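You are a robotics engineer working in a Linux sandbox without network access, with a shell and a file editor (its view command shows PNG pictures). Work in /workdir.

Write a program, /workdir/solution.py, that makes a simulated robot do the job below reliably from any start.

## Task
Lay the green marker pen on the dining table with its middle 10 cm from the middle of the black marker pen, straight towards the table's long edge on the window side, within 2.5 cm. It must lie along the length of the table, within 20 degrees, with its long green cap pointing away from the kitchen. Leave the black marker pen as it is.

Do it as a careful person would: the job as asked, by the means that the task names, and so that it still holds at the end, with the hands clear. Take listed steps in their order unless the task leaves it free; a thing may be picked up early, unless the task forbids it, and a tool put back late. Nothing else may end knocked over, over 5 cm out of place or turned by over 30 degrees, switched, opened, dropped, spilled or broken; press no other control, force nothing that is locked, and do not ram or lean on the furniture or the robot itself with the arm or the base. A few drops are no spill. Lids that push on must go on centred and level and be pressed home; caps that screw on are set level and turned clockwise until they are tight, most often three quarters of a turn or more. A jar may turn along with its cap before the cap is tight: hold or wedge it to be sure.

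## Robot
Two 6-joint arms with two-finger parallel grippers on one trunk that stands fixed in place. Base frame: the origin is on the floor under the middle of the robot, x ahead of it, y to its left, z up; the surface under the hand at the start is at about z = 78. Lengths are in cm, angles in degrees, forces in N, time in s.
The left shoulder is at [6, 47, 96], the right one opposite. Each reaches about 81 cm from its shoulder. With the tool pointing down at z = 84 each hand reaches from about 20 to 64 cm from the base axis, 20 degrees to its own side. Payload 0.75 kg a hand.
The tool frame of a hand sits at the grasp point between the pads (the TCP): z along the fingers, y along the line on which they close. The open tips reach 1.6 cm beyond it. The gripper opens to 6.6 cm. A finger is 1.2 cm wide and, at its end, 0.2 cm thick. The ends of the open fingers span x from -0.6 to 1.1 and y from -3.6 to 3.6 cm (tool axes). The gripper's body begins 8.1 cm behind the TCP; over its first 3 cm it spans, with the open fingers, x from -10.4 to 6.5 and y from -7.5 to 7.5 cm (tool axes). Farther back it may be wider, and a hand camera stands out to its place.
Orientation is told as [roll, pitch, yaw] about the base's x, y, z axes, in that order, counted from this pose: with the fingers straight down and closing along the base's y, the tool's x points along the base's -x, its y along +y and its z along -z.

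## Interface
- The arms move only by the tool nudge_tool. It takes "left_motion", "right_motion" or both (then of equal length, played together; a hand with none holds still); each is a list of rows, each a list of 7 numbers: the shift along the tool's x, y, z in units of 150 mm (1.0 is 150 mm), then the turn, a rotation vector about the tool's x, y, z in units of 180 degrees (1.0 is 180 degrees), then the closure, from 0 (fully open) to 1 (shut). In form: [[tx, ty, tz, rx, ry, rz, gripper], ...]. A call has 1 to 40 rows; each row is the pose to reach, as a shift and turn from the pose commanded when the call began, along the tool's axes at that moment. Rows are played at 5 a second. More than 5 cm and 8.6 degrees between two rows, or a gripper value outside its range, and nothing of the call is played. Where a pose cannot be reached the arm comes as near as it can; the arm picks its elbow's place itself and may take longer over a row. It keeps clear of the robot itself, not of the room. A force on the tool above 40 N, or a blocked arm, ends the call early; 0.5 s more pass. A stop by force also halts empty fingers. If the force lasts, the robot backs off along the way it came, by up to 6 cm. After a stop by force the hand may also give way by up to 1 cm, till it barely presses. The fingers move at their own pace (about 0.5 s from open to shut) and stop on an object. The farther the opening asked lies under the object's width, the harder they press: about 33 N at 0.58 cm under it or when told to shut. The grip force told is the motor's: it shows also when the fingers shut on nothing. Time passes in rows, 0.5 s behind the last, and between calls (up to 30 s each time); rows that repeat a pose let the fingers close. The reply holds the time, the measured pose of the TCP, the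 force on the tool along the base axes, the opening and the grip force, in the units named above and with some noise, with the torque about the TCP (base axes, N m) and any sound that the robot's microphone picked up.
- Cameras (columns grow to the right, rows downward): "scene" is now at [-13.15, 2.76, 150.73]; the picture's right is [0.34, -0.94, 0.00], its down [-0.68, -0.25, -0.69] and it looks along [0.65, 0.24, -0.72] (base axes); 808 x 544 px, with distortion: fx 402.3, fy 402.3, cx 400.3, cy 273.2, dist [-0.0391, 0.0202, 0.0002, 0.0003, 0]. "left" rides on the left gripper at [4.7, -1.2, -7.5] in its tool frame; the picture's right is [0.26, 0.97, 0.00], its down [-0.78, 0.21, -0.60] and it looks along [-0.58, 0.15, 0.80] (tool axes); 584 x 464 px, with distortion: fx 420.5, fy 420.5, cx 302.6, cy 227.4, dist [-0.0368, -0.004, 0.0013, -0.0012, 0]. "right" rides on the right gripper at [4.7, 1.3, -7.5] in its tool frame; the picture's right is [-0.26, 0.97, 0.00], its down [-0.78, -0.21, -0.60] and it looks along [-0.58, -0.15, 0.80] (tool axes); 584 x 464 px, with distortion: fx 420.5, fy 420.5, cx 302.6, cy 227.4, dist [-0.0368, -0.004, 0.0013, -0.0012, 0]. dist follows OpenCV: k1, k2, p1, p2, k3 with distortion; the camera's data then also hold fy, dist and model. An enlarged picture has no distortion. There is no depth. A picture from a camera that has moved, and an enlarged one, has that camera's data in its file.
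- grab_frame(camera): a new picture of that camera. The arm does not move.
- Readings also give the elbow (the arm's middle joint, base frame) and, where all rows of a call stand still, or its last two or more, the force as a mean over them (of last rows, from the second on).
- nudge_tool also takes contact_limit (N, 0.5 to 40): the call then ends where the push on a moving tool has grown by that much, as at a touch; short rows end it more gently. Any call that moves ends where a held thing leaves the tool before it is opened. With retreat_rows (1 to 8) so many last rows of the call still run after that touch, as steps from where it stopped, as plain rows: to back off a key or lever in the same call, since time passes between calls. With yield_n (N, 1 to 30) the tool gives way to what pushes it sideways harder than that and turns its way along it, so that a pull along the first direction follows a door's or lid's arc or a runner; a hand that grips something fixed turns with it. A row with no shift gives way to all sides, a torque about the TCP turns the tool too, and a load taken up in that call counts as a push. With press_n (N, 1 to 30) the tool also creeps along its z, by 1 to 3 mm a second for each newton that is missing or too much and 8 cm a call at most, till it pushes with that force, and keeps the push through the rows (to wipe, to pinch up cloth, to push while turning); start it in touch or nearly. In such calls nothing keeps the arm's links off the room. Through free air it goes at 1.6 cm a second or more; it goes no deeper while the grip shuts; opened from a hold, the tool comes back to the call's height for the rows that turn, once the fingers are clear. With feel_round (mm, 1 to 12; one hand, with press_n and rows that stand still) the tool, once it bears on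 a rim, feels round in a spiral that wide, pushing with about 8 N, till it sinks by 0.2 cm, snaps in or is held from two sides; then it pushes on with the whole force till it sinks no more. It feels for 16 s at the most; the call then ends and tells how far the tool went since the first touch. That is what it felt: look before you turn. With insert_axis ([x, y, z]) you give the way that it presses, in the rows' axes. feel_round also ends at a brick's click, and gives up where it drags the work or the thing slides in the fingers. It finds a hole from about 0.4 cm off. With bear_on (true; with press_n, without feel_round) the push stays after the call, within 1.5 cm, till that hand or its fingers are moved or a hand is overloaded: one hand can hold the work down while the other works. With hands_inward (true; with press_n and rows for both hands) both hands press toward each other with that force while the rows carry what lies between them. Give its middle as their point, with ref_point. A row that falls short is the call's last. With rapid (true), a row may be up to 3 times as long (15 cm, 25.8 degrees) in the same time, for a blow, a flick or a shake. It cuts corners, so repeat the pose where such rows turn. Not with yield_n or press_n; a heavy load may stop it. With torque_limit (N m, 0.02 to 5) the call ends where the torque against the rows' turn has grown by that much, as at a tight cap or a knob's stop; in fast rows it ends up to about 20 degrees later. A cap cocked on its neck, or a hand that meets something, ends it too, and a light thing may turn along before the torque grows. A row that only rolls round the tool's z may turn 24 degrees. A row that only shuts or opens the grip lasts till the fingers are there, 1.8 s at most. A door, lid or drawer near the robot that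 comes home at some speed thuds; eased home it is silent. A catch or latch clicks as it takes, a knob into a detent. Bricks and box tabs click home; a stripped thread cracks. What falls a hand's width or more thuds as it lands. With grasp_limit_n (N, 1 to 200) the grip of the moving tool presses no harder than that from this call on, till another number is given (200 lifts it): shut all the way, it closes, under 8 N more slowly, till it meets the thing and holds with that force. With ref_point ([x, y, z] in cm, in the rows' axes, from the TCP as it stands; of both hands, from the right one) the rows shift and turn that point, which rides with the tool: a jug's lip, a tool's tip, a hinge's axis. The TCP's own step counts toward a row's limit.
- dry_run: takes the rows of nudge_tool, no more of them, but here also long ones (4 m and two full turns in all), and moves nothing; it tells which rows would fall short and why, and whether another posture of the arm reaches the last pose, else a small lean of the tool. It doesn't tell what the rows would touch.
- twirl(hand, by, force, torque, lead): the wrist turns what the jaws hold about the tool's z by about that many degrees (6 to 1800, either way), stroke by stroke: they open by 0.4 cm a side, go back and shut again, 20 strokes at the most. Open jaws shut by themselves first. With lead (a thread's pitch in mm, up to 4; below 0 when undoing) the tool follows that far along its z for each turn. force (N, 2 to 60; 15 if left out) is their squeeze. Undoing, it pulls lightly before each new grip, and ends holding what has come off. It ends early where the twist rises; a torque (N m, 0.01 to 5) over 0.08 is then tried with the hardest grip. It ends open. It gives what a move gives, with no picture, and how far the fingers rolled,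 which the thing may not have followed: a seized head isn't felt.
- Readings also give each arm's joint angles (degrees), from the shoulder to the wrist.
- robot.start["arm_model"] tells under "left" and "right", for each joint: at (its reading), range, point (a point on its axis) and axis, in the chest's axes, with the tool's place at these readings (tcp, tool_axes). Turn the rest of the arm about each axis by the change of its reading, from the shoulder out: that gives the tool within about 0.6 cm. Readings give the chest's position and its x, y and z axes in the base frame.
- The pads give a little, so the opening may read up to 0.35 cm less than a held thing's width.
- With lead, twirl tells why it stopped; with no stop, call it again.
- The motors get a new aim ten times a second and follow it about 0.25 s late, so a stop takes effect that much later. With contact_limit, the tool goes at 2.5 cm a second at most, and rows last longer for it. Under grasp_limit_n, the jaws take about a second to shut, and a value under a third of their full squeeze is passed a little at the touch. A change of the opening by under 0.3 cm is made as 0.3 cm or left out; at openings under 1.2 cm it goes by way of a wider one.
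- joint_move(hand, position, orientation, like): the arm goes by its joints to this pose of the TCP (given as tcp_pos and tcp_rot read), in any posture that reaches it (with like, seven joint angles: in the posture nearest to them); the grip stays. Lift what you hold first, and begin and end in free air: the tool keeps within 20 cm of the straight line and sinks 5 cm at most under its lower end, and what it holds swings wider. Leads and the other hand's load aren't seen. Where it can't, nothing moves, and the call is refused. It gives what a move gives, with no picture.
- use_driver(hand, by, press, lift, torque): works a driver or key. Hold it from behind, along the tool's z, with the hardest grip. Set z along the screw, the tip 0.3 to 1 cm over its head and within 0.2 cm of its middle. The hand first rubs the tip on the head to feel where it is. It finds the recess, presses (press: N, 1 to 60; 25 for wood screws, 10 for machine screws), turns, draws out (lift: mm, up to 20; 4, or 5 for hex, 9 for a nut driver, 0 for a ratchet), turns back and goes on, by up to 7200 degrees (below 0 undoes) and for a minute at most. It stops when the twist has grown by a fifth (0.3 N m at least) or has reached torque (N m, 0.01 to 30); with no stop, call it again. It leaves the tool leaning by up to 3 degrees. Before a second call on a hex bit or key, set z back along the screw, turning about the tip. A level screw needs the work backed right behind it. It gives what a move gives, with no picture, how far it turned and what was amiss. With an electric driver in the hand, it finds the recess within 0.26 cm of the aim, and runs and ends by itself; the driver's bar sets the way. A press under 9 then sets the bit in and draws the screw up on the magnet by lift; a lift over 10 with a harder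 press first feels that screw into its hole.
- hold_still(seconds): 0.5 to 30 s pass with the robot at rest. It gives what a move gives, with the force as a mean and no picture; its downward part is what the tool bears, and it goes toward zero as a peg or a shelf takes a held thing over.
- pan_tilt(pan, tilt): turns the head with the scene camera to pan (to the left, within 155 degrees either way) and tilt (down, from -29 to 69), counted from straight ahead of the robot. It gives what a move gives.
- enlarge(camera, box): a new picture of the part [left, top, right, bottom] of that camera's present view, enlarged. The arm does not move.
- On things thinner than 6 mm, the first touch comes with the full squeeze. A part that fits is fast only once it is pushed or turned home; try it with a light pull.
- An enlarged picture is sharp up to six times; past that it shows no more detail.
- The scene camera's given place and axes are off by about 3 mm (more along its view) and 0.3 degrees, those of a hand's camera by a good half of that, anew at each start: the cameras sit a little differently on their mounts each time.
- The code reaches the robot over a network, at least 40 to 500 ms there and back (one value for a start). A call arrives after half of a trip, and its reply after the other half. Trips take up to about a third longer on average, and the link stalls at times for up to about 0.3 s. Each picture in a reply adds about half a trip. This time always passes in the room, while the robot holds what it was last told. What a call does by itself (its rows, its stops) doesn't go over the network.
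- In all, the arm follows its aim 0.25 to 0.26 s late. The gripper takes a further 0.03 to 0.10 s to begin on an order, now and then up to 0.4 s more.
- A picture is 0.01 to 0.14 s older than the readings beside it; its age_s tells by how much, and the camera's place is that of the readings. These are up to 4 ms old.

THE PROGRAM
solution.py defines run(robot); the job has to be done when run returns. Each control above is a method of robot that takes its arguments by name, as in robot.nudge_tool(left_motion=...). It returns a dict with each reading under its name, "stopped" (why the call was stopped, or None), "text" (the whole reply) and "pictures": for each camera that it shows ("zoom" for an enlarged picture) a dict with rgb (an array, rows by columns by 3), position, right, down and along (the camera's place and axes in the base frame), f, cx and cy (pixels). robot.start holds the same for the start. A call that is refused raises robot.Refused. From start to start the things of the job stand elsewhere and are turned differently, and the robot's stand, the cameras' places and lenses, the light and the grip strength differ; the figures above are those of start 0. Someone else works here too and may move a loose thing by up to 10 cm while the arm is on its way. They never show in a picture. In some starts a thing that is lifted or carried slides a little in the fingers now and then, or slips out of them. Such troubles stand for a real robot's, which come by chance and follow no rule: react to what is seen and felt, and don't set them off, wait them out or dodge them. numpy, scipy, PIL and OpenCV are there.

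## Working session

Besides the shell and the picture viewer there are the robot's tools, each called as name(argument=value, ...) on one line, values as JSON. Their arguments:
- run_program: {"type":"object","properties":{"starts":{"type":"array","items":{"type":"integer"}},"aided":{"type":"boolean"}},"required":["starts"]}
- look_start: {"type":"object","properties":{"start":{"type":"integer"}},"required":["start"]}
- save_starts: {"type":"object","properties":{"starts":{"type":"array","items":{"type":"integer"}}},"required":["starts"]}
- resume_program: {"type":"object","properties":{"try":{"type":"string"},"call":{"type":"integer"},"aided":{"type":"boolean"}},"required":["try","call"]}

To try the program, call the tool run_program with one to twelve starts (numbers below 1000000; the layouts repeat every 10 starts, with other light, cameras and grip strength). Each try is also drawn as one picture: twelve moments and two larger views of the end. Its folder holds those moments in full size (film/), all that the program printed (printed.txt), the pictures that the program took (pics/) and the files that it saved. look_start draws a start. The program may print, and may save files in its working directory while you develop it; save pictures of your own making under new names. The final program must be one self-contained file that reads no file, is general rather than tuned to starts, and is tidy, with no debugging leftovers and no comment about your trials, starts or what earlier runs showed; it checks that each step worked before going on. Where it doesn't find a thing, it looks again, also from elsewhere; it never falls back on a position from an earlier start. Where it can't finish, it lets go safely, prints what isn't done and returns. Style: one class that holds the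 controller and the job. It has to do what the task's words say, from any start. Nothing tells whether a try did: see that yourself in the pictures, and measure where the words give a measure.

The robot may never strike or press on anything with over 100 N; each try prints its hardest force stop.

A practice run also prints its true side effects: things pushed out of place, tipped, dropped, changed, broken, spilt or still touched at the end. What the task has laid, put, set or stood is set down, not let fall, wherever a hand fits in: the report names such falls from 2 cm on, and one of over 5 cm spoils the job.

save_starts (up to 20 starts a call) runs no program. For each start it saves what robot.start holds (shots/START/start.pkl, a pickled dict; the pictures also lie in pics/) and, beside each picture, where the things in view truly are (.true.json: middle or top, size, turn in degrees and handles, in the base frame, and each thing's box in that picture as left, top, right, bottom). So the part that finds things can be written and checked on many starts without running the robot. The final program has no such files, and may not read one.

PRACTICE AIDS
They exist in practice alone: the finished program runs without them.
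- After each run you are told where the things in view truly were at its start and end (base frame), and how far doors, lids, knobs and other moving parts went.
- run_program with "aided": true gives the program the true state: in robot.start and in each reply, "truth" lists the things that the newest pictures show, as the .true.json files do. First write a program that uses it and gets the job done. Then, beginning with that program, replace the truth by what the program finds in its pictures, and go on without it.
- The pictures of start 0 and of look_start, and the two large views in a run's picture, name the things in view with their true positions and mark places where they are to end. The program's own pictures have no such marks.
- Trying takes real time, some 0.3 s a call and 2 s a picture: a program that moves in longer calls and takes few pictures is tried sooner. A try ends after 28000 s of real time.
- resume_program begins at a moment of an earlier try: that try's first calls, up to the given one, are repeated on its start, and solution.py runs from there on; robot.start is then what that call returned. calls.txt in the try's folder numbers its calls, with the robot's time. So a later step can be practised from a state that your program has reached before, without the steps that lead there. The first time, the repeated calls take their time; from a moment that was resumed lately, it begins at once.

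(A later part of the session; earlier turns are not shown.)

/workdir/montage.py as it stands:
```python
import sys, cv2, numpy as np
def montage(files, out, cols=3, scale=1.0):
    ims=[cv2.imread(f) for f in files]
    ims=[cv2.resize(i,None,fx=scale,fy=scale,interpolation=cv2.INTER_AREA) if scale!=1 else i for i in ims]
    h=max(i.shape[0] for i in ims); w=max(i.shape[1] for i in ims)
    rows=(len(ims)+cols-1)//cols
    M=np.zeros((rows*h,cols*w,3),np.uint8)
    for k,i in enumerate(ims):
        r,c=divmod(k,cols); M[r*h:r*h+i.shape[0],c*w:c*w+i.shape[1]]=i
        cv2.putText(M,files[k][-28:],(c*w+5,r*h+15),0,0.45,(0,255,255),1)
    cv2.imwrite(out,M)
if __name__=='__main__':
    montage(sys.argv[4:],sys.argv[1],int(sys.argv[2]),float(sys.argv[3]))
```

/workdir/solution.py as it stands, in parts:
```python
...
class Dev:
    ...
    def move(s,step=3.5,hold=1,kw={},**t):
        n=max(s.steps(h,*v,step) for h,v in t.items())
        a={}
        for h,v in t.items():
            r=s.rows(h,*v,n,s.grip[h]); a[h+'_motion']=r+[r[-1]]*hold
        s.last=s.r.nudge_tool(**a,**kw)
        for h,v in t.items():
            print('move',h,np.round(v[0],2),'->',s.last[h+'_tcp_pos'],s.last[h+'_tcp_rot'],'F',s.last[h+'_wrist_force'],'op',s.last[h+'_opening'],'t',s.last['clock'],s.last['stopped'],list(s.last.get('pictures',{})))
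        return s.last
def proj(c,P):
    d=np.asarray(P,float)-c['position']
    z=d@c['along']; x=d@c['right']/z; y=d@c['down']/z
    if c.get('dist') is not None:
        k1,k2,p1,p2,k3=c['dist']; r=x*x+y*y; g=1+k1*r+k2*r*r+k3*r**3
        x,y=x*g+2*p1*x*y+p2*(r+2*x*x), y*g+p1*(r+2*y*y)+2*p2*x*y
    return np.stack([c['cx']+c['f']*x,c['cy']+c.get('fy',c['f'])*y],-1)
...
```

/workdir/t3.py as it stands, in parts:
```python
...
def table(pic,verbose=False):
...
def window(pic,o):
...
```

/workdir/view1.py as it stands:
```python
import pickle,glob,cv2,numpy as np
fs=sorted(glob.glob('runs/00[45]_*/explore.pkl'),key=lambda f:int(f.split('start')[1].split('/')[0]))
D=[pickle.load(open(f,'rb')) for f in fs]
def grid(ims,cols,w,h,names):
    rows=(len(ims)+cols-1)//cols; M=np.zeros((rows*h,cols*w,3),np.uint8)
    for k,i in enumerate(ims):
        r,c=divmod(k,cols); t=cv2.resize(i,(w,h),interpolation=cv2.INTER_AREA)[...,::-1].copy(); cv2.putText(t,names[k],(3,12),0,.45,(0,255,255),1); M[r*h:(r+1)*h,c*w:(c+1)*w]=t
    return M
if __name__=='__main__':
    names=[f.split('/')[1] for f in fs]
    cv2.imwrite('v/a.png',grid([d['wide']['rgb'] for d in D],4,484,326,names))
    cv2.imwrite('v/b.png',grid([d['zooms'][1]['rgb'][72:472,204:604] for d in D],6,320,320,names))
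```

```bash
cd /workdir && cat > main.py <<'EOF'
"""Lay the green marker pen 10 cm from the black one, towards the window.

Lengths are in cm, angles in degrees, all in the base frame.
A pen pose is [x, y, z, heading, rise]: its middle and its direction from cap to tail.
A tool pose is [x, y, z, yaw, pitch, roll]: pitch leans the fingers forward, about the
line on which they close, and roll leans them sideways.
"""
import itertools

import cv2
import numpy as np
from scipy.ndimage import median_filter
from scipy.spatial.transform import Rotation

# The job.
SPACING = 10.0
GOOD = (1.4, 12.0)            # distance and angle from the goal that need no correction
ALLOWED = (2.2, 18.0)         # the task's limits, less the error of the measurement
ROUNDS = 10

# The table and the pens.
TABLE_Z = 78.0
PEN_Z = TABLE_Z + 0.9
PEN_RADIUS = 0.86
PEN_HALF = 6.75
BARREL = (-1.88, 5.92)        # the white part, between the long cap and the short plug
MATCH = 0.62                  # least score of a pen in a picture

# The hands.
HANDS = {"left": 1, "right": -1}
DOWN = np.diag([-1.0, 1.0, -1.0])
FULL_OPENING = 6.6
FINGERTIPS = np.array([[x, y, 1.6] for x in (-0.6, 1.1) for y in (-0.9, 0.9)])
BODY = np.array([[x, y, -8.1] for x in (-10.4, 6.5) for y in (-7.5, 7.5)])
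HOVER = 5.0
CARRY = 3.2
TOUCH = 4.0                   # N


def unit(heading):
    angle = np.radians(heading)
    return np.stack([np.cos(angle), np.sin(angle), np.zeros_like(angle)], -1)


def wrap(angle):
    return (angle + 180) % 360 - 180


def tool_axes(angles):
    """The tool's axes, as columns, for [yaw, pitch, roll] or an array of them."""
    euler = np.asarray(angles, float)[..., [0, 2, 1]] * [1, 1, -1]
    return Rotation.from_euler("ZXY", euler, degrees=True).as_matrix() @ DOWN


def pen_axis(pens):
    rise = np.radians(pens[..., 4:5])
    return unit(pens[..., 3]) * np.cos(rise) + np.array([0, 0, 1]) * np.sin(rise)


def gap_to_pen(points, pen):
    """Distance from points to a pen's axis, seen from above."""
    offset, axis = points[..., :2] - pen[:2], unit(pen[3])[:2]
    along = np.clip(offset @ axis, -PEN_HALF, PEN_HALF)
    return np.linalg.norm(offset - along[..., None] * axis, axis=-1)


def project(picture, points):
    """Columns and rows of points in a picture; NaN for those behind the camera."""
    axes = np.float32([picture["right"], picture["down"], picture["along"]])
    x, y, z = np.moveaxis(np.float32(points - picture["position"]) @ axes.T, -1, 0)
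    z = np.where(z > 0.5, z, np.nan)
    x, y = x / z, y / z
    if picture.get("dist") is not None:
        k1, k2, p1, p2, k3 = map(float, picture["dist"])
        r = x * x + y * y
        gain = np.where(r < 3, 1 + r * (k1 + r * (k2 + r * k3)), np.nan)
        x, y = (x * gain + 2 * p1 * x * y + p2 * (r + 2 * x * x),
                y * gain + 2 * p2 * x * y + p1 * (r + 2 * y * y))
    return picture["cx"] + picture["f"] * x, picture["cy"] + picture.get("fy", picture["f"]) * y


def sample(picture, points, layer="log"):
    """A layer of the picture at a grid of points; NaN where they are out of view."""
    u, v = (np.float32(np.nan_to_num(a, nan=-9)) for a in project(picture, points))
    return cv2.remap(picture[layer], u, v, cv2.INTER_LINEAR, borderValue=(np.nan,) * 4)


def mean_seen(values, axis):
    seen = np.isfinite(values)
    return np.where(seen, values, 0).sum(axis) / np.maximum(seen.sum(axis), 1e-9)


def paleness(colours):
    """Log brightness without the green channel, so that either cap is dark."""
    return (colours[..., 0] + colours[..., 2]) / 2


class PenJob:
    def __init__(self, robot):
        self.robot = robot
        self.reading = robot.start
        self.closure = {hand: 0.0 for hand in HANDS}
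        self.random = np.random.default_rng(0)
        self.shoulder = {}
        for hand in HANDS:
            model = robot.start["arm_model"][hand]
            shoulder, elbow, wrist = (np.array(model["point"][i]) for i in (1, 3, 5))
            self.shoulder[hand] = shoulder + robot.start["chest position"]
            self.arm_length = np.linalg.norm(elbow - shoulder) + np.linalg.norm(wrist - elbow)
            self.hand_length = np.linalg.norm(model["tcp"] - wrist)
        self.scene = None
        self.table_edges = None
        self.to_window = None
        self.to_kitchen = None

    # ------------------------------------------------------------------ the job

    def run(self):
        try:
            problem = self.work()
        except (RuntimeError, self.robot.Refused) as error:
            problem = str(error)
        if problem:
            self.let_go()
            print(f"Not done: the green pen is not known to lie in its place; {problem}.")

    def work(self):
        """Look, move the pen and look again till it lies right. Returns what is amiss."""
        self.park()
        self.find_table()
        corrections = 0
        for left_over in range(ROUNDS, -1, -1):
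            green, black = self.survey()
            goal = self.goal_beside(black)
            error = np.array([np.linalg.norm(green[:2] - goal[:2]), abs(wrap(green[3] - goal[3]))])
            report = f"{error[0]:.1f} cm and {error[1]:.0f} degrees from its goal"
            plan = self.plan(green, goal, black) if left_over else None
            if all(error < ALLOWED):
                if all(error < GOOD) or corrections >= 2 or plan is None:
                    print(f"Done: the green pen lies {report}.")
                    return None
                corrections += 1
            if plan is None:
                return f"it lies {report}" + (" and cannot be brought there" if left_over else "")
            self.transfer(plan, green, black)
            self.park()

    def goal_beside(self, black):
        """The cap points away from the kitchen, so the tail points to it."""
        return np.r_[black[:2] + SPACING * self.to_window[:2], PEN_Z, self.to_kitchen, 0]

    def transfer(self, plan, green, black):
        """One pick and place. On any trouble the hand is emptied, for a new look."""
        hand = plan["hand"]
        seen = self.pick(hand, green, plan["offset"], plan["pitch"])
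        if seen is None:
            return self.release(hand)
        bias = np.r_[seen[:2] - green[:2], 0, 0, 0]
        self.place(hand, plan["target"] + bias, plan)
        self.release(hand)

    def pick(self, hand, pen, offset, pitch):
        """Grip and lift the pen. Returns where the hand's camera saw it, or None."""
        grasp = self.grasp_pose(pen, offset, pitch)
        hover = grasp - np.r_[HOVER * tool_axes(grasp[3:])[:, 2], 0, 0, 0]
        if not (self.go(hand, self.raised(hover, 5), within=3) and self.go(hand, hover, step=1.5)):
            print("The hand did not get over the green pen.")
            return None
        seen = self.pen_near(self.picture(hand), pen, [0.9, 0.9, 0.5, 4, 4])
        if seen is None:
            print("The green pen is not under the hand.")
            return None
        grip_point = seen[:3] + offset * pen_axis(seen)
        seen = np.r_[grip_point[:2] - offset * unit(seen[3])[:2], PEN_Z, seen[3], 0]
        if not self.lower(hand, self.grasp_pose(seen, offset, pitch)):
            print("The fingers did not get down to the table.")
            return None
        self.set_opening(hand, 0)
        if self.holding(hand):
            self.go(hand, self.raised(self.pose(hand), CARRY), step=1, within=0.7)
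        if not self.holding(hand):
            print("The grip did not hold the green pen.")
            return None
        return seen

    def place(self, hand, target, plan):
        pose = self.grasp_pose(target, plan["offset"], plan["pitch"], plan["roll"])
        self.picture(hand)
        self.go(hand, self.raised(pose, CARRY), step=2)
        self.picture(hand)
        if not self.holding(hand):
            print("The green pen slipped out.")
            return
        self.lower(hand, pose)

    def release(self, hand):
        """Open the fingers and draw the hand up, clear of the pens."""
        if self.holding(hand):
            self.set_opening(hand, 4.5)
        pose = self.pose(hand)
        if pose[2] < TABLE_Z + 10:
            self.go(hand, self.raised(pose, 4), step=0.8, within=2)
            self.go(hand, self.raised(pose, 10), within=3)

    def let_go(self):
        """Set down whatever is held and clear the hands."""
        for hand in HANDS:
            try:
                if self.holding(hand):
                    pose = self.pose(hand)
                    pose[2] = TABLE_Z + 1.8
                    self.lower(hand, pose)
                self.release(hand)
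            except self.robot.Refused as error:
                print(f"The {hand} hand could not be cleared: {error}")

    # ----------------------------------------------------------------- planning

    def plan(self, green, goal, black):
        """The next transfer: to the goal, or to a spot from where it can be reached."""
        best = self.plan_transfer(green, goal, black, lean=True)
        best_cost = best["cost"]
        for x, y in itertools.product(np.arange(38, 63, 4.0), np.arange(-24, 25, 4.0)):
            spot = np.array([x, y, PEN_Z, goal[3], 0])
            if self.table_margin(spot[:3]) < PEN_HALF + 5 or gap_to_pen(spot, black) < 12:
                continue
            first = self.plan_transfer(green, spot, black)
            cost = 3 + first["cost"] + 0.02 * np.linalg.norm(spot[:2] - goal[:2])
            if cost < best_cost:
                cost += self.plan_transfer(spot, goal, black, lean=True)["cost"]
            if cost < best_cost:
                best, best_cost = first, cost
        return best if np.isfinite(best_cost) else None

    def plan_transfer(self, start, target, black, lean=False):
        """The easiest hand and grip for one transfer.

        Reach is gained by gripping nearer the cap, by pitching the tool and, with lean,
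        by rolling it and turning the pen a little as it is laid down.
        """
        rolls, turns = ((-15, -10, -5, 0, 5, 10, 15), (-8, -4, 0, 4, 8)) if lean else ((0,), (0,))
        grips = itertools.product((0, -1, -2, -4, -4.5), range(-20, 46, 5), rolls, turns)
        offset, pitch, roll, turn = np.array(list(grips), float).T
        targets = target + turn[:, None] * [0, 0, 0, 1, 0]
        pick = self.grasp_pose(start, offset, pitch)
        place = self.grasp_pose(targets, offset, pitch, roll)
        effort = (pitch / 35) ** 2 + (offset / 5) ** 2 + (roll / 12) ** 2 + (turn / 6) ** 2
        effort += self.crowding(pick, black) + self.crowding(place, black)
        costs = {hand: effort + self.strain(hand, pick) + self.strain(hand, place) for hand in HANDS}
        hand = min(HANDS, key=lambda name: costs[name].min())
        i = costs[hand].argmin()
        return dict(hand=hand, cost=costs[hand][i], offset=offset[i], pitch=pitch[i],
                    roll=roll[i], target=targets[i])

    @staticmethod
    def grasp_pose(pen, offset, pitch, roll=0.0):
        """The tool's pose, its fingertips on the table, at an offset along a lying pen."""
        angles = np.stack(np.broadcast_arrays(pen[..., 3], pitch, roll), -1)
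        axes = tool_axes(angles)
        height = TABLE_Z - (axes[..., 2, :] @ FINGERTIPS.T).min(-1)
        point = pen[..., :3] + np.asarray(offset)[..., None] * unit(pen[..., 3])
        back = (height - point[..., 2]) / axes[..., 2, 2]
        return np.concatenate([point + back[..., None] * axes[..., 2], angles], -1)

    def strain(self, hand, poses):
        """The cost of stretching the arm; infinite beyond its reach or the wrist's range."""
        arm = poses[..., :3] - self.hand_length * tool_axes(poses[..., 3:])[..., 2] - self.shoulder[hand]
        stretch = np.hypot(np.hypot(arm[..., 0], arm[..., 1]), abs(arm[..., 2]) + CARRY)
        spare = self.arm_length - stretch
        twist = wrap(poses[..., 3] - np.degrees(np.arctan2(arm[..., 1], arm[..., 0])))
        return np.where((spare > 1.3) & (abs(twist) < 150), np.maximum(0, 1.5 - spare / 4) ** 2, np.inf)

    @staticmethod
    def crowding(poses, black):
        """The cost of open fingers near the black pen, or of the gripper's body near the table."""
        axes = tool_axes(poses[:, 3:])
        fingers = poses[:, None, :3] + np.array([[0, -3.4, 1.6], [0, 3.4, 1.6]]) @ axes.transpose(0, 2, 1)
        body_height = poses[:, 2] + (axes[:, 2] @ BODY.T).min(1) - TABLE_Z
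        cost = 4 * np.maximum(0, 3 - gap_to_pen(fingers, black).min(1)) ** 2
        return np.where(body_height > 2.5, cost, np.inf)

    # ------------------------------------------------------------------- seeing

    def picture(self, camera, box=None):
        if box is None:
            picture = self.robot.grab_frame(camera=camera)["pictures"][camera]
        else:
            picture = self.robot.enlarge(camera=camera, box=box)["pictures"]["zoom"]
        return dict(picture, log=np.log(cv2.GaussianBlur(np.float32(picture["rgb"]), (0, 0), 0.7) + 15))

    def look(self, pan, tilt):
        self.robot.pan_tilt(pan=pan, tilt=tilt)
        self.scene = self.picture("scene")

    def zoom(self, point, field):
        """An enlarged scene picture round a point; field is its half width per distance."""
        rows, columns = self.scene["rgb"].shape[:2]
        size = np.array([columns, rows])
        half = np.minimum(field * self.scene["f"] * size / columns, size / 2)
        middle = np.clip(np.nan_to_num(project(self.scene, point[:3])), half, size - half)
        return self.picture("scene", [int(v) for v in np.r_[middle - half, middle + half]])

    def find_table(self):
        """Find the table's long edges, its near end and the side of the window."""
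        for pan, tilt in ((0, 38), (0, 30), (10, 44), (-10, 34)):
            self.look(pan, tilt)
            if self.fit_table() and self.find_window():
                return
        raise RuntimeError("the table's edges and the window were not found")

    def fit_table(self):
        """Sweep three edges of a rectangle outwards from the spot in front of the robot."""
        origin, offsets = np.array([55, 0, TABLE_Z]), np.arange(0, 100, 0.5)

        def support(outward, along, span):
            points = origin + offsets[:, None, None] * outward + span[:, None] * along
            jump = sample(self.scene, points + 0.6 * outward) - sample(self.scene, points - 0.6 * outward)
            return mean_seen(np.clip(np.linalg.norm(cv2.blur(jump, (3, 1)), axis=-1) / 0.45, 0, 1) ** 2, 1)

        def edges(heading):
            ahead, left = unit(heading), unit(heading + 90)
            long, short = np.arange(-15, 135, 2), np.arange(-30, 30, 2)
            return [(outward, support(outward, along, span)) for outward, along, span
                    in ((left, ahead, long), (-left, ahead, long), (-ahead, left, short))]

        def sharpness(heading):
            return sum((line - median_filter(line, 21)).max() for _, line in edges(heading))

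        found = edges(max(np.arange(-45, 45, 0.5), key=sharpness))
        self.table_edges = [(outward, origin @ outward + offsets[np.argmax(line > max(0.55, 0.7 * line.max()))])
                            for outward, line in found]
        return min(line.max() for _, line in found) > 0.55

    def find_window(self):
        """The blinds tell the window from the bare wall. Facing the kitchen, it is on the left."""
        grey = np.float32(self.scene["rgb"]).mean(2)
        picture = dict(self.scene, detail=abs(grey - cv2.GaussianBlur(grey, (0, 0), 2)))
        ahead = -self.table_edges[2][0]
        wall = np.arange(60, 200, 2)[:, None, None] * ahead + np.arange(110, 160)[:, None] * [0, 0, 1]
        detail = [mean_seen(sample(picture, wall + (distance + 40) * outward, "detail"), None)
                  for outward, distance in self.table_edges[:2]]
        self.to_window = self.table_edges[int(np.argmax(detail))][0]
        self.to_kitchen = wrap(np.degrees(np.arctan2(self.to_window[1], self.to_window[0])) - 90)
        return max(detail) > 2 * min(detail)

    def table_margin(self, points):
        return np.min([distance - points @ outward for outward, distance in self.table_edges], 0)

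    def survey(self):
        """Both pens' poses. If one is missing, look again with the arms and the head elsewhere."""
        for attempt, (y, height) in enumerate(((-4, 103), (-30, 115), (25, 115), (-4, 95))):
            if attempt:
                self.park(height)
                self.look(y / 2, 42)
            pens = self.find_pens(self.zoom(np.array([58, y, TABLE_Z]), 0.58), ("green", "black"))
            if len(pens) == 2:
                return pens["green"], pens["black"]
        raise RuntimeError("no " + " and no ".join({"green", "black"} - set(pens)) + " pen was found")

    def find_pens(self, picture, colours):
        """Try a pen at every sharp step of brightness on the table; confirm it in a close view."""
        grid = np.stack(np.meshgrid(np.arange(25, 100, 0.3), np.arange(-70, 70, 0.3),
                                    PEN_Z + PEN_RADIUS, indexing="ij"), -1)[:, :, 0]
        dx, dy = np.nan_to_num(np.gradient(cv2.GaussianBlur(paleness(sample(picture, grid)), (0, 0), 0.8)))
        steps = np.argsort(-np.hypot(dx, dy) * (self.table_margin(grid) > 2.5), axis=None)[:1200]
        turns = np.arange(-48, 49, 4)
        headings = (np.degrees(np.arctan2(dy.flat[steps], dx.flat[steps]))[:, None] + turns).ravel()
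        middles = np.repeat(grid.reshape(-1, 3)[steps], len(turns), 0) - BARREL[0] * unit(headings)
        guesses = np.c_[middles - [0, 0, PEN_RADIUS], headings, np.zeros(len(headings))]
        spread, pens = [0.35, 0.35, 0, 3, 0], {}
        for colour in colours:
            scores, fits = self.pen_score(picture, guesses, colour), []
            for _ in range(6):
                guess = guesses[scores.argmax()]
                fits.append(self.fit_pen(picture, guess, colour, spread))
                scores[(np.linalg.norm(guesses[:, :2] - guess[:2], axis=1) < 2)
                       & (abs(wrap(headings - guess[3])) < 25)] = 0
            pen, score = max(fits, key=lambda fit: fit[1])
            if score > 0.7 * MATCH:
                pen, score = self.fit_pen(self.zoom(pen, 0.18), pen, colour, spread)
            if score > MATCH:
                pens[colour] = pen
        return pens

    def pen_near(self, picture, guess, spread):
        """The green pen's pose, if the picture shows it close to the guess."""
        guesses = guess + self.random.normal(size=(20000, 5)) * spread
        best = guesses[np.argsort(-self.pen_score(picture, guesses, "green"))[:4]]
        fits = [self.fit_pen(picture, pose, "green", np.multiply(spread, 0.4)) for pose in best]
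        pen, score = max(fits, key=lambda fit: fit[1])
        return pen if score > MATCH else None

    def fit_pen(self, picture, pose, colour, spread):
        """Climb to the best pose nearby, searching along the scatter of the better tries."""
        tries = pose + self.random.normal(size=(300, 5)) * spread
        for _ in range(9):
            tries[0] = pose
            scores = self.pen_score(picture, tries, colour)
            elite = tries[np.argsort(-scores)[:20]]
            pose = elite[0]
            tries = pose + self.random.normal(size=(300, 20)) @ (elite - pose) / np.sqrt(20)
        return pose, scores.max()

    @staticmethod
    def pen_score(picture, poses, colour):
        """How much the picture looks like a pen of that colour at each pose, from 0 to 1."""
        axis = pen_axis(poses)
        facing = picture["position"] - poses[:, :3]
        facing -= axis * (facing * axis).sum(1, keepdims=True)
        facing /= np.linalg.norm(facing, axis=1, keepdims=True)
        frames = np.stack([axis, np.cross(axis, facing), facing], 1)

        def patch(along, across=(-0.5, -0.17, 0.17, 0.5)):
            s, u = (a.ravel() for a in np.meshgrid(along, across, indexing="ij"))
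            surface = np.c_[s, u, np.sqrt(np.clip(PEN_RADIUS ** 2 - u * u, 0, None))]
            colours = sample(picture, poses[:, None, :3] + surface @ frames)
            return colours.reshape(len(poses), len(along), len(across), 3)

        def step(along):
            level = paleness(patch(along))
            return np.clip(np.nan_to_num(level[:, [3, 2]] - level[:, [0, 1]]) / 0.6, -1, 1).mean((1, 2))

        def greenness(colours):
            return mean_seen(colours[..., 1] - paleness(colours), (1, 2))

        gaps = np.array([-0.3, -0.1, 0.1, 0.3])
        cap = patch(np.linspace(-5.9, -2.5, 5))
        barrel = patch(np.linspace(BARREL[0] + 0.5, BARREL[1] - 0.5, 8))
        white = mean_seen(paleness(barrel), (1, 2))[:, None, None]
        sides = paleness(patch(np.linspace(-5.5, 5.4, 10), np.r_[PEN_RADIUS + gaps, -PEN_RADIUS - gaps]))
        green = np.clip((greenness(cap) - greenness(barrel) - 0.08) / 0.1, 0, 1)
        cues = [step(BARREL[0] + gaps), step(BARREL[1] - gaps),
                mean_seen(np.clip(abs(sides[..., [0, 1, 4, 5]] - sides[..., [3, 2, 7, 6]]) / 0.4, 0, 1), (1, 2)),
                mean_seen(np.clip((white - paleness(cap)) / 0.5, -1, 1), (1, 2)),
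                1 - mean_seen(np.clip(abs(paleness(barrel) - white) / 0.3, 0, 1), (1, 2))]
        if colour == "green":
            cues.append(green)
        else:
            # A black cap differs from the dark table by the highlights and shadows along it.
            section = paleness(patch(np.linspace(-5.9, -3.2, 4), np.arange(-1.4, 1.5, 0.2))).mean(1)
            cues += [1 - green, np.nansum(abs(np.diff(section)), 1) / 2 - 0.15]
        return np.clip(cues, 0.02, 1).prod(0) ** 0.2

    # ------------------------------------------------------------------- moving

    def pose(self, hand):
        turn = Rotation.from_euler("xyz", self.reading[f"{hand}_tcp_rot"], degrees=True)
        yaw, roll, dip = turn.as_euler("ZXY", degrees=True)
        return np.r_[self.reading[f"{hand}_tcp_pos"], yaw, -dip, roll]

    @staticmethod
    def raised(pose, height):
        return pose + [0, 0, height, 0, 0, 0]

    def holding(self, hand):
        return self.closure[hand] == 1 and 1.0 < self.reading[f"{hand}_opening"] < 2.6

    def difference(self, hand, target):
        """From the hand's pose to the target, turning the way that the wrist's range allows."""
        def yaw_from_arm(pose):
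            arm = pose[:3] - self.shoulder[hand]
            bearing = np.degrees(np.arctan2(arm[1], arm[0]))
            return bearing + wrap(pose[3] - bearing)

        pose = self.pose(hand)
        change = target - pose
        change[3] = yaw_from_arm(target) - yaw_from_arm(pose)
        return change

    def shift(self, changes, step=3.5):
        """Shift the hands' commanded poses by these changes. Tells whether nothing stopped them."""
        count = max(max(np.linalg.norm(change[:3]) / step, np.linalg.norm(change[3:]) / (1.5 * step))
                    for change in changes.values())
        count = int(np.clip(np.ceil(count), 1, 39))
        motions = {}
        for hand, change in changes.items():
            pose = self.pose(hand)
            axes = tool_axes(pose[3:])
            path = np.arange(1, count + 1)[:, None] / count * change
            turns = Rotation.from_matrix(axes.T @ tool_axes(pose[3:] + path[:, 3:])).as_rotvec() / np.pi
            motions[f"{hand}_motion"] = np.c_[path[:, :3] @ axes / 15, turns,
                                              np.full(count, self.closure[hand])].tolist()
        self.reading = self.robot.nudge_tool(**motions)
        return not self.reading["stopped"]

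    def go(self, hand, target, step=3.5, within=0.5):
        """Move in a straight line, then make up for what the soft joints fall short."""
        for _ in range(4):
            if not self.shift({hand: self.difference(hand, target)}, step):
                return False
            miss = np.linalg.norm(self.difference(hand, target)[:3])
            if miss < within:
                break
        return miss < within + 1

    def park(self, height=103):
        """Both hands open and beside the table, out of the scene camera's way."""
        self.closure = {hand: 0.0 for hand in HANDS}
        targets = {hand: np.array([28, 44 * side, height, 0, 0, 0]) for hand, side in HANDS.items()}
        for _ in range(3):
            changes = {hand: self.difference(hand, target) for hand, target in targets.items()}
            changes = {hand: change for hand, change in changes.items() if np.linalg.norm(change[:3]) > 3}
            if not changes:
                return
            self.shift(changes)
        raise RuntimeError("the arms could not be moved aside")

    def lower(self, hand, target):
        """Go down in small steps till the hand touches, then take the weight off again.

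        Tells whether the touch came at the height of the table.
        """
        if not self.go(hand, self.raised(target, 1.5), step=1.2):
            return False
        forces = []
        for _ in range(16):
            height = self.pose(hand)[2]
            change = 0.4 * self.difference(hand, target)
            change[2] = -0.3
            if not self.shift({hand: change}):
                return False
            force = self.reading[f"{hand}_wrist_force"][2]
            if height - self.pose(hand)[2] > 0.12 or not forces:
                forces.append(force)
            elif force > np.median(forces[-3:]) + TOUCH:
                self.shift({hand: np.array([0, 0, 0.6, 0, 0, 0])})
                return self.pose(hand)[2] < target[2] + 0.9
        return False

    def set_opening(self, hand, opening):
        """Bring the fingers gently to this opening; at 0 they grip."""
        start = np.clip(1 - self.reading[f"{hand}_opening"] / FULL_OPENING, 0, 1)
        self.closure[hand] = 1 - opening / FULL_OPENING
        ramp = np.r_[np.linspace(start, self.closure[hand], 7)[1:], [self.closure[hand]] * 2]
        self.reading = self.robot.nudge_tool(**{f"{hand}_motion": [[0] * 6 + [float(c)] for c in ramp]})


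def run(robot):
    PenJob(robot).run()
EOF
cat > devtail.py <<'EOF'


import pickle as _pk
_np = np
np.set_printoptions(precision=2, suppress=True, linewidth=200)
class Dev(PenJob):
    def __init__(s, robot):
        super().__init__(robot); s.pics=[]; s.lines=[]
    def log(s,*a): s.lines.append(' '.join(str(x) for x in a))
    def picture(s,camera,box=None):
        p=super().picture(camera,box)
        s.pics.append(dict(camera=camera,box=box,pic={k:v for k,v in p.items() if k!='log'},reading={k:v for k,v in s.reading.items() if k not in ('pictures','text')}))
        s.log('  pic',len(s.pics)-1,camera,box)
        return p
    def shift(s,changes,step=3.5):
        r=super().shift(changes,step)
        for h,c in changes.items():
            s.log(f"  t={s.reading['clock']} {h} d={c} -> {s.pose(h)} F={s.reading[h+'_wrist_force']} op={s.reading[h+'_opening']}",s.reading['stopped'] or '')
        if s.reading['stopped']: print('STOP',s.reading['clock'],s.reading['stopped'])
        return r
    def set_opening(s,h,o):
        super().set_opening(h,o); s.log('  grip',o,s.reading[h+'_opening'],s.reading[h+'_grasp_force'],s.pose(h),s.reading[h+'_wrist_force'],s.reading['stopped'])
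    def plan(s,g,goal,b):
        p=super().plan(g,goal,b); s.log('PLAN',g,b,p); return p
    def transfer(s,plan,g,b):
        print('T',g[[0,1,3]],b[[0,1,3]],plan['hand'],plan['offset'],plan['pitch'],plan['roll'],plan['target'][[0,1,3]]); return super().transfer(plan,g,b)
    def fit_pen(s,*a):
        r=super().fit_pen(*a); s.log('    fit',a[2],r[0],round(r[1],2)); return r
    def lower(s,h,t):
        r=super().lower(h,t); s.log('LOWER',r,t,s.pose(h)-t); return r
def run(robot):
    d=Dev(robot)
    try: d.run()
    finally:
        _pk.dump(d.pics,open('pics.pkl','wb')); open('log.txt','w').write('\n'.join(d.lines)+'\n')
EOF
cat main.py devtail.py > solution.py
cat > t4.py <<'EOF'
from view1 import *
from main import *
import time,types
np.set_printoptions(precision=1,suppress=True)
st=pickle.load(open('shots/0/start.pkl','rb'))
def prep(p): return dict(p,log=np.log(cv2.GaussianBlur(np.float32(p["rgb"]),(0,0),0.7)+15))
class T(PenJob):
    def zoom(s,p,f):
        k=int(np.argmin([np.hypot(*(p[:2]-np.array(l))) for l in s.d['lay']])); return prep(s.d['zooms'][k])
    def fit_pen(s,*a):
        r=super().fit_pen(*a); s.fits.append((a[2],r)); return r
if __name__=='__main__':
  for f,d in zip(fs,D):
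    j=T(types.SimpleNamespace(start=st)); j.d=d; j.fits=[]; j.scene=prep(d['scene'])
    ok=j.fit_table(),j.find_window()
    pens=j.find_pens(prep(d['wide']),('green','black'))
    s=f"{f.split('/')[1]} {bool(ok[0] and ok[1])} {j.to_kitchen:.1f}"
    for k,c in enumerate(('green','black')):
        F=[r for cc,r in j.fits if cc==c]
        s+=f" {c} {pens[c][:2]-d['lay'][k]} {F[-1][1]:.2f} other {max([r[1] for r in F if np.linalg.norm(r[0][:2]-pens[c][:2])>2]+[0]):.2f}"
    t=time.time(); p=j.plan(pens['green'],j.goal_beside(pens['black']),pens['black'])
    s+=f" | {p['hand']} {p['offset']} {p['pitch']} {p['roll']} {p['target'][[0,1,3]]} c={p['cost']:.1f} {time.time()-t:.1f}s"
    print(s)
EOF
python3 t4.py
```

```text
004_start0 True 0.0 green [ 0.1 -0.5] 0.93 other 0.43 black [ 0.3 -0.7] 0.97 other 0.53 | left -1.0 15.0 0.0 [46.  4.  0.] c=0.2 0.9s
004_start1 True 0.0 green [ 0.5 -0.5] 0.89 other 0.41 black [ 0.5 -0.7] 0.96 other 0.65 | left -2.0 40.0 -5.0 [56.7  0.2  0. ] c=2.1 0.1s
004_start2 True 0.0 green [-0.2  0.3] 0.88 other 0.56 black [-0.1  0.1] 0.94 other 0.47 | right 0.0 0.0 0.0 [ 49.  -22.4   0. ] c=0.0 0.1s
004_start3 True 0.0 green [ 1.1 -0.4] 0.88 other 0.45 black [ 1.  -0.8] 0.93 other 0.52 | left -2.0 30.0 0.0 [46.  0.  0.] c=0.9 0.7s
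004_start4 True 0.0 green [-0.7  0.1] 0.88 other 0.57 black [-0.7  0.1] 0.93 other 0.56 | left -4.5 40.0 -5.0 [71.7 11.2  0. ] c=3.4 0.1s
004_start5 True 0.0 green [-0.2  0.5] 0.97 other 0.40 black [-0.2  0.5] 0.95 other 0.42 | left -1.0 10.0 0.0 [42.  4.  0.] c=0.1 1.1s
004_start6 True 0.0 green [-0.2 -0.2] 0.92 other 0.41 black [ 0.  -0.3] 0.94 other 0.49 | left -1.0 25.0 0.0 [46.  0.  0.] c=0.7 0.8s
004_start7 True 0.0 green [-0.9  0.3] 0.88 other 0.54 black [-0.9  0.3] 0.93 other 0.44 | left -2.0 30.0 0.0 [50.  0.  0.] c=1.2 0.7s
004_start8 True 0.0 green [-0.6 -0.6] 0.85 other 0.46 black [-0.6 -0.6] 0.95 other 0.55 | left -1.0 25.0 0.0 [42.  0.  0.] c=0.6 1.2s
004_start9 True 0.0 green [-0.1 -0.3] 0.91 other 0.46 black [-0.  -0.6] 0.94 other 0.54 | left -1.0 25.0 0.0 [46.  0.  0.] c=0.7 0.8s
004_start11 True 0.0 green [-0.  -0.2] 0.90 other 0.45 black [ 0.1 -0.3] 0.96 other 0.62 | left -2.0 35.0 -5.0 [56.3  0.6  0. ] c=1.9 0.1s
004_start12 True 0.0 green [ 0. -0.] 0.90 other 0.56 black [ 0.3 -0.3] 0.95 other 0.45 | right 0.0 0.0 0.0 [ 49.4 -22.8   0. ] c=0.0 0.1s
005_start13 True 0.0 green [0.5 0.1] 0.90 other 0.48 black [ 0.6 -0. ] 0.95 other 0.54 | left -1.0 30.0 0.0 [46.  0.  0.] c=0.8 0.7s
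005_start14 True 0.0 green [0.5 0. ] 0.89 other 0.56 black [ 0.8 -0.2] 0.94 other 0.55 | left -4.5 40.0 -10.0 [73.2 10.9  0. ] c=4.1 0.8s
005_start15 True 0.0 green [0.2 0.4] 0.93 other 0.42 black [0.2 0.1] 0.95 other 0.42 | left -1.0 15.0 0.0 [46.  4.  0.] c=0.2 1.0s
005_start16 True 0.0 green [-0.   0.2] 0.91 other 0.42 black [0.2 0.1] 0.96 other 0.53 | left -1.0 25.0 0.0 [46.  0.  0.] c=0.7 0.8s
005_start17 True -0.5 green [-0.6 -0.2] 0.84 other 0.54 black [-0.8 -0.2] 0.89 other 0.50 | left -2.0 30.0 0.0 [50.   0.  -0.5] c=1.2 0.8s
005_start18 True 0.0 green [-1.  -0.4] 0.85 other 0.48 black [-0.9 -0.2] 0.94 other 0.57 | left -1.0 25.0 0.0 [42.  0.  0.] c=0.6 2.2s
005_start19 True 0.0 green [0.1 0.3] 0.93 other 0.46 black [0.2 0.1] 0.94 other 0.48 | left -1.0 25.0 0.0 [46.  0.  0.] c=0.7 1.2s
005_start20 True 0.0 green [-0.3  0.3] 0.94 other 0.42 black [-0.4  0.2] 0.94 other 0.62 | left 0.0 5.0 0.0 [42.  4.  0.] c=0.1 1.3s
005_start21 True 0.0 green [-0.2  0.4] 0.89 other 0.42 black [-0.2  0.4] 0.93 other 0.59 | left -2.0 35.0 -5.0 [56.   1.3  0. ] c=1.7 0.1s
005_start31 True 0.0 green [0.3 0.3] 0.85 other 0.43 black [0.4 0.2] 0.96 other 0.63 | left -2.0 35.0 -5.0 [56.6  1.1  0. ] c=1.9 0.1s
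005_start41 True 0.0 green [0.6 0.4] 0.88 other 0.42 black [0.8 0.3] 0.93 other 0.59 | left -2.0 35.0 -5.0 [57.   1.2  0. ] c=1.9 0.1s
005_start51 True -0.5 green [-0.5 -0.1] 0.90 other 0.42 black [-0.4 -0. ] 0.88 other 0.57 | left -2.0 35.0 -5.0 [55.8  0.9 -0.5] c=1.7 0.1s
```

run_program(starts=[2,0,4,1])

```text
start 2: the program ran to its end; ended at 60 s after 42 calls; force stops 0; side effects: none; picture: runs/006_start2/film.png
truly, at the start (base frame, cm): marker pen middle [45.1, -10.1, 78.9], turned 130.0 degrees; marker pen middle [49.1, -32.5, 78.9], turned -180.0 degrees
truly, at the end (base frame, cm): marker pen middle [48.9, -22.7, 78.9], turned -180.0 degrees; marker pen middle [49.1, -32.5, 78.9], turned -180.0 degrees; potted fern middle [23.2, 78.6, 115.0], turned 90.0 degrees
T [ 44.89  -9.83 -49.98] [ 48.99 -32.39   0.06] right 0.0 0.0 0.0 [ 48.99 -22.39   0.  ]
Done: the green pen lies 0.3 cm and 0 degrees from its goal.

start 0: the program ran to its end; ended at 130 s after 98 calls; force stops 0; side effects: none; picture: runs/006_start0/film.png
truly, at the start (base frame, cm): marker pen middle [44.3, 6.4, 78.9], turned 130.0 degrees
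truly, at the end (base frame, cm): marker pen middle [71.0, -17.9, 78.8], turned 176.0 degrees
T [ 44.37   5.85 -49.39] [ 71.64 -29.78  -0.42] left -1.0 15.0 0.0 [46.  4.  0.]
T [45.96  3.98  4.2 ] [ 71.65 -29.78  -0.57] right -2.0 40.0 5.0 [ 71.65 -19.78   0.  ]
Done: the green pen lies 1.3 cm and 5 degrees from its goal.

start 4: the program ran to its end; ended at 60 s after 44 calls; force stops 0; side effects: none; picture: runs/006_start4/film.png
truly, at the start (base frame, cm): marker pen middle [47.6, 5.2, 78.9], turned 130.0 degrees; marker pen middle [72.4, 1.1, 78.9], turned -180.0 degrees
truly, at the end (base frame, cm): marker pen middle [71.8, 10.8, 78.9], turned -178.0 degrees
T [ 46.91   5.26 -49.08] [71.65  1.23  0.33] left -4.5 40.0 -5.0 [71.65 11.23  0.  ]
Done: the green pen lies 0.7 cm and 4 degrees from its goal.

start 1: the program ran to its end; ended at 67 s after 49 calls; force stops 0; side effects: none; picture: runs/006_start1/film.png
truly, at the start (base frame, cm): marker pen middle [51.6, 6.1, 78.9], turned 130.0 degrees; marker pen middle [56.2, -9.1, 78.9], turned -180.0 degrees
truly, at the end (base frame, cm): marker pen middle [56.1, 0.3, 78.9], turned -175.0 degrees
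T [ 52.08   5.61 -49.63] [56.73 -9.78 -0.02] left -2.0 40.0 -5.0 [56.73  0.22  0.  ]
Done: the green pen lies 0.6 cm and 5 degrees from its goal.
```

```bash
cd /workdir && grep -v "fit " runs/006_start0/log.txt | cut -c1-190 | sed -n '46,120p'; grep -h "fit green" runs/006_start0/log.txt | tail -18; python3 montage.py v/a.png 4 0.8 $(for s in 2 0 4; do ls runs/006_start$s/pics/*{left,right}.png | grep -v 000_ | sort; done)
```

```text
  pic 7 scene [183, 175, 650, 489]
  pic 8 scene [310, 320, 455, 417]
  pic 9 scene [435, 245, 580, 343]
PLAN [45.96  3.98 78.9   4.2   0.  ] [ 71.65 -29.78  78.9   -0.57   0.  ] {'hand': 'right', 'cost': np.float64(1.888153087993445), 'offset': np.float64(-2.0), 'pitch': np.float64(40.0), 'rol
  t=65.5 right d=[ 12.11  47.56 -14.19   4.21  40.4   -0.6 ] -> [40.19  2.92 88.6   3.78 40.1  -0.38] F=[-7.9, -21.7, 1.2] op=6.61 
  t=67.0 right d=[-0.3   0.62 -4.84  0.43 -0.1   0.38] -> [40.09  3.68 83.87  3.98 40.2  -0.38] F=[-7.0, -17.6, 4.5] op=6.61 
  pic 10 right None
  t=70.0 right d=[ 6.71  2.31 -2.44  4.1  -0.2   0.38] -> [46.49  6.48 81.47  8.76 40.1   0.08] F=[-14.9, -28.3, 3.4] op=6.61 
  t=71.0 right d=[ 0.31 -0.49 -0.04 -0.69 -0.1  -0.08] -> [46.74  6.02 80.87  8.3  39.7   0.  ] F=[0.4, 1.8, 0.6] op=6.61 
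  t=72.0 right d=[ 0.06 -0.03  0.56 -0.23  0.3   0.  ] -> [46.77  5.81 80.84  8.05 39.6  -0.54] F=[-5.4, -9.6, -1.0] op=6.61 
  t=73.0 right d=[0.03 0.18 0.59 0.02 0.4  0.54] -> [46.88  5.88 81.19  7.68 39.9  -0.38] F=[-6.2, -10.3, -0.2] op=6.61 
  t=73.9 right d=[-0.03  0.05 -0.3   0.16  0.04  0.15] -> [46.89  5.91 81.22  7.74 39.9  -0.31] F=[-5.7, -9.3, 1.5] op=6.61 
  t=74.9 right d=[-0.04  0.03 -0.3   0.13  0.04  0.12] -> [46.95  6.06 81.06  8.06 40.4   0.3 ] F=[8.2, 16.7, -0.3] op=6.61 
  t=75.9 right d=[-0.06 -0.03 -0.3   0.01 -0.16 -0.12] -> [46.94  6.03 80.98  7.79 40.4   0.46] F=[4.0, 7.4, 0.9] op=6.61 
  t=77.1 right d=[-0.06 -0.01 -0.3   0.11 -0.16 -0.18] -> [46.87  6.07 80.92  8.02 40.2   0.38] F=[5.1, 9.7, 1.5] op=6.61 
  t=78.1 right d=[-0.03 -0.03 -0.3   0.02 -0.08 -0.15] -> [46.85  6.09 80.89  8.12 40.2   0.38] F=[-3.2, -4.8, 3.5] op=6.61 
  t=79.1 right d=[-0.02 -0.04 -0.3  -0.02 -0.08 -0.15] -> [46.84  6.17 80.87  8.15 40.3   0.76] F=[4.7, 9.0, 3.1] op=6.61 
  t=80.3 right d=[-0.02 -0.07 -0.3  -0.03 -0.12 -0.31] -> [46.85  6.1  80.65  8.13 40.2   0.15] F=[-12.2, -22.9, 4.0] op=6.57 
  t=81.3 right d=[-0.02 -0.04 -0.3  -0.02 -0.08 -0.06] -> [46.85  6.1  80.65  8.13 40.2   0.15] F=[-8.9, -14.4, 6.8] op=6.61 
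  t=82.3 right d=[0.  0.  0.6 0.  0.  0. ] -> [46.85  6.09 80.64  8.26 40.2   0.08] F=[0.4, -1.4, 2.0] op=6.57 
LOWER True [46.8   5.99 79.93  8.07 40.    0.  ] [0.05 0.1  0.71 0.19 0.2  0.08]
  grip 0 1.56 33.6 [46.7   5.95 80.49  8.04 39.8  -0.31] [-13.8, -25.5, 3.5] None
  t=86.6 right d=[0.  0.  3.2 0.  0.  0. ] -> [46.48  5.56 80.89  8.12 38.82 -1.71] F=[13.0, 24.1, -10.2] op=1.56 
  t=88.0 right d=[ 0.22  0.39  2.8  -0.08  0.98  1.41] -> [46.62  5.66 83.36  8.11 39.41 -1.08] F=[0.2, -0.9, -9.2] op=1.56 
  pic 11 right None
  t=92.9 right d=[ 25.78 -23.13  -0.16  -8.11   0.59   6.08] -> [ 72.34 -16.77  85.72   0.18  40.87   7.9 ] F=[-21.5, -11.2, 2.1] op=1.56 
  t=93.8 right d=[ 0.06 -0.7  -2.52 -0.18 -0.87 -2.9 ] -> [ 72.34 -16.84  85.26   0.33  40.93   7.59] F=[6.7, 3.3, 3.6] op=1.56 
  t=95.0 right d=[ 0.06 -0.63 -2.06 -0.33 -0.93 -2.59] -> [ 72.26 -17.28  84.09   0.1   40.39   6.26] F=[-25.0, -13.3, 2.3] op=1.56 
  t=96.0 right d=[ 0.14 -0.19 -0.89 -0.1  -0.39 -1.26] -> [ 72.19 -17.42  83.71   0.2   40.25   5.81] F=[8.6, 5.4, 4.5] op=1.56 
  pic 12 right None
  t=97.6 right d=[ 0.21 -0.05 -2.21 -0.2  -0.25 -0.81] -> [ 72.07 -17.63  82.03   0.22  40.19   5.13] F=[14.7, 8.1, 1.5] op=1.56 
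  t=98.6 right d=[ 0.33  0.16 -0.53 -0.22 -0.19 -0.13] -> [ 72.08 -17.63  82.03   0.22  40.19   5.13] F=[-25.8, -15.2, 2.3] op=1.56 
  t=99.5 right d=[ 0.32  0.16 -0.53 -0.22 -0.19 -0.13] -> [ 72.12 -17.64  81.98   0.19  40.3    5.2 ] F=[12.5, 6.4, 2.2] op=1.56 
  t=100.5 right d=[ 0.28  0.17 -0.48 -0.19 -0.3  -0.2 ] -> [ 72.1  -17.67  81.96   0.19  40.3    5.2 ] F=[2.5, 1.9, 2.3] op=1.56 
  t=101.5 right d=[ 0.12  0.08 -0.3  -0.08 -0.12 -0.08] -> [ 72.08 -17.72  81.64   0.09  40.3    5.2 ] F=[12.1, 6.3, 3.2] op=1.56 
  t=102.4 right d=[ 0.13  0.1  -0.3  -0.04 -0.12 -0.08] -> [ 72.08 -17.69  81.57   0.09  40.3    5.2 ] F=[10.9, 6.3, 2.9] op=1.56 
  t=103.4 right d=[ 0.13  0.09 -0.3  -0.04 -0.12 -0.08] -> [ 72.07 -17.71  81.31   0.17  40.41   5.26] F=[10.4, 5.5, 2.3] op=1.56 
  t=104.3 right d=[ 0.13  0.1  -0.3  -0.07 -0.16 -0.11] -> [ 72.07 -17.71  81.27   0.1   40.4    5.19] F=[-21.8, -11.8, 3.6] op=1.56 
  t=105.3 right d=[ 0.13  0.1  -0.3  -0.04 -0.16 -0.08] -> [ 72.03 -17.74  81.1    0.17  40.41   5.26] F=[11.9, 6.3, 2.7] op=1.56 
  t=106.2 right d=[ 0.15  0.11 -0.3  -0.07 -0.16 -0.11] -> [ 72.03 -17.74  81.06   0.17  40.41   5.26] F=[11.1, 5.0, 3.0] op=1.56 
  t=107.2 right d=[ 0.15  0.11 -0.3  -0.07 -0.16 -0.11] -> [ 72.01 -17.73  80.85   0.07  40.41   5.26] F=[12.0, 6.1, 2.4] op=1.56 
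  t=108.3 right d=[ 0.16  0.11 -0.3  -0.03 -0.16 -0.11] -> [ 72.   -17.73  80.81   0.17  40.41   5.26] F=[10.0, 5.6, 1.8] op=1.56 
  t=109.3 right d=[ 0.16  0.11 -0.3  -0.07 -0.16 -0.11] -> [ 71.94 -17.77  80.5    0.06  40.31   5.27] F=[12.1, 6.2, 2.1] op=1.56 
  t=110.3 right d=[ 0.18  0.12 -0.3  -0.02 -0.12 -0.11] -> [ 71.93 -17.77  80.46   0.16  40.31   5.27] F=[9.8, 6.0, 1.9] op=1.56 
  t=111.3 right d=[ 0.19  0.12 -0.3  -0.06 -0.12 -0.11] -> [ 71.91 -17.75  80.3   -0.03  40.41   5.26] F=[11.7, 6.3, 2.5] op=1.56 
  t=112.2 right d=[ 0.2   0.11 -0.3   0.01 -0.16 -0.11] -> [ 71.91 -17.75  80.27  -0.03  40.41   5.26] F=[9.3, 4.3, 2.1] op=1.56 
  t=113.2 right d=[ 0.2   0.11 -0.3   0.01 -0.16 -0.11] -> [ 71.95 -17.72  80.29   0.04  40.51   5.33] F=[6.8, 4.0, 2.4] op=1.56 
  t=114.1 right d=[ 0.18  0.1  -0.3  -0.02 -0.2  -0.13] -> [ 71.95 -17.72  80.28   0.02  40.62   5.4 ] F=[5.7, 3.6, 3.5] op=1.56 
  t=115.1 right d=[ 0.18  0.1  -0.3  -0.01 -0.25 -0.16] -> [ 71.99 -17.75  80.14   0.03  40.82   5.38] F=[24.7, 15.0, 3.6] op=1.56 
  t=116.1 right d=[ 0.16  0.11 -0.3  -0.01 -0.33 -0.15] -> [ 71.99 -17.74  80.15   0.03  40.82   5.38] F=[14.9, 8.3, 5.0] op=1.56 
LOWER False [ 72.4  -17.47  80.     0.    40.     5.  ] [-0.41 -0.27  0.15  0.03  0.82  0.38]
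  grip 4.5 4.48 0.1 [ 71.76 -17.15  80.47   0.62  40.72   5.39] [-26.7, -15.0, 5.5] None
  t=120.6 right d=[0. 0. 4. 0. 0. 0.] -> [ 71.3  -17.78  80.94   0.17  38.62   4.22] F=[33.1, 18.6, -8.4] op=4.52 
  t=122.4 right d=[0.46 0.63 3.53 0.46 2.09 1.17] -> [ 71.77 -17.49  84.29   0.43  40.29   5.12] F=[4.7, 2.4, -7.3] op=4.52 
  t=123.7 right d=[-0.01  0.34  6.18  0.2   0.42  0.27] -> [ 71.74 -17.3   90.16   0.76  40.71   5.32] F=[2.4, 0.5, -8.9] op=4.52 
  t=127.6 right d=[-43.74 -26.7   12.84  -0.76 -40.71  -5.32] -> [ 27.9  -43.66 103.89  -0.03   2.4    1.6 ] F=[12.0, 3.5, 4.7] op=6.61 
  pic 13 scene [183, 175, 650, 489]
  pic 14 scene [396, 246, 540, 343]
  pic 15 scene [435, 245, 580, 343]
PLAN [ 71.16 -18.6   78.9   -4.63   0.  ] [ 71.63 -29.79  78.9   -0.46   0.  ] {'hand': 'right', 'cost': np.float64(2.1491611220380182), 'offset': np.float64(-4.0), 'pitch': np.float64(40.0)
    fit green [46.04  3.96 78.9   2.58  0.  ] 0.85
    fit green [ 35.16   3.46  78.9  193.13   0.  ] 0.48
    fit green [  35.22    4.09   78.9  -190.36    0.  ] 0.48
    fit green [ 71.63 -29.71  78.9    0.01   0.  ] 0.4
    fit green [ 75.67 -29.71  78.9  180.15   0.  ] 0.39
    fit green [ 50.1    4.22  78.9  180.97   0.  ] 0.37
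    fit green [45.96  3.98 78.9   4.2   0.  ] 0.9
    fit green [49.68  6.42 78.2   8.02  7.84] 0.81
    fit green [49.62  6.39 78.22  8.07  7.85] 0.82
    fit green [47.6   6.18 79.05  8.06  4.85] 0.81
    fit green [46.21  6.13 79.62  6.98  2.82] 0.8
    fit green [ 71.29 -18.64  78.9   -4.46   0.  ] 0.83
    fit green [ 61.36 -15.41  78.9  133.69   0.  ] 0.53
    fit green [  60.33  -19.14   78.9  -155.56    0.  ] 0.48
    fit green [ 71.63 -29.69  78.9    0.01   0.  ] 0.4
    fit green [  61.86  -20.12   78.9  -131.35    0.  ] 0.4
    fit green [ 75.67 -29.72  78.9  180.13   0.  ] 0.39
    fit green [ 71.16 -18.6   78.9   -4.63   0.  ] 0.95
```

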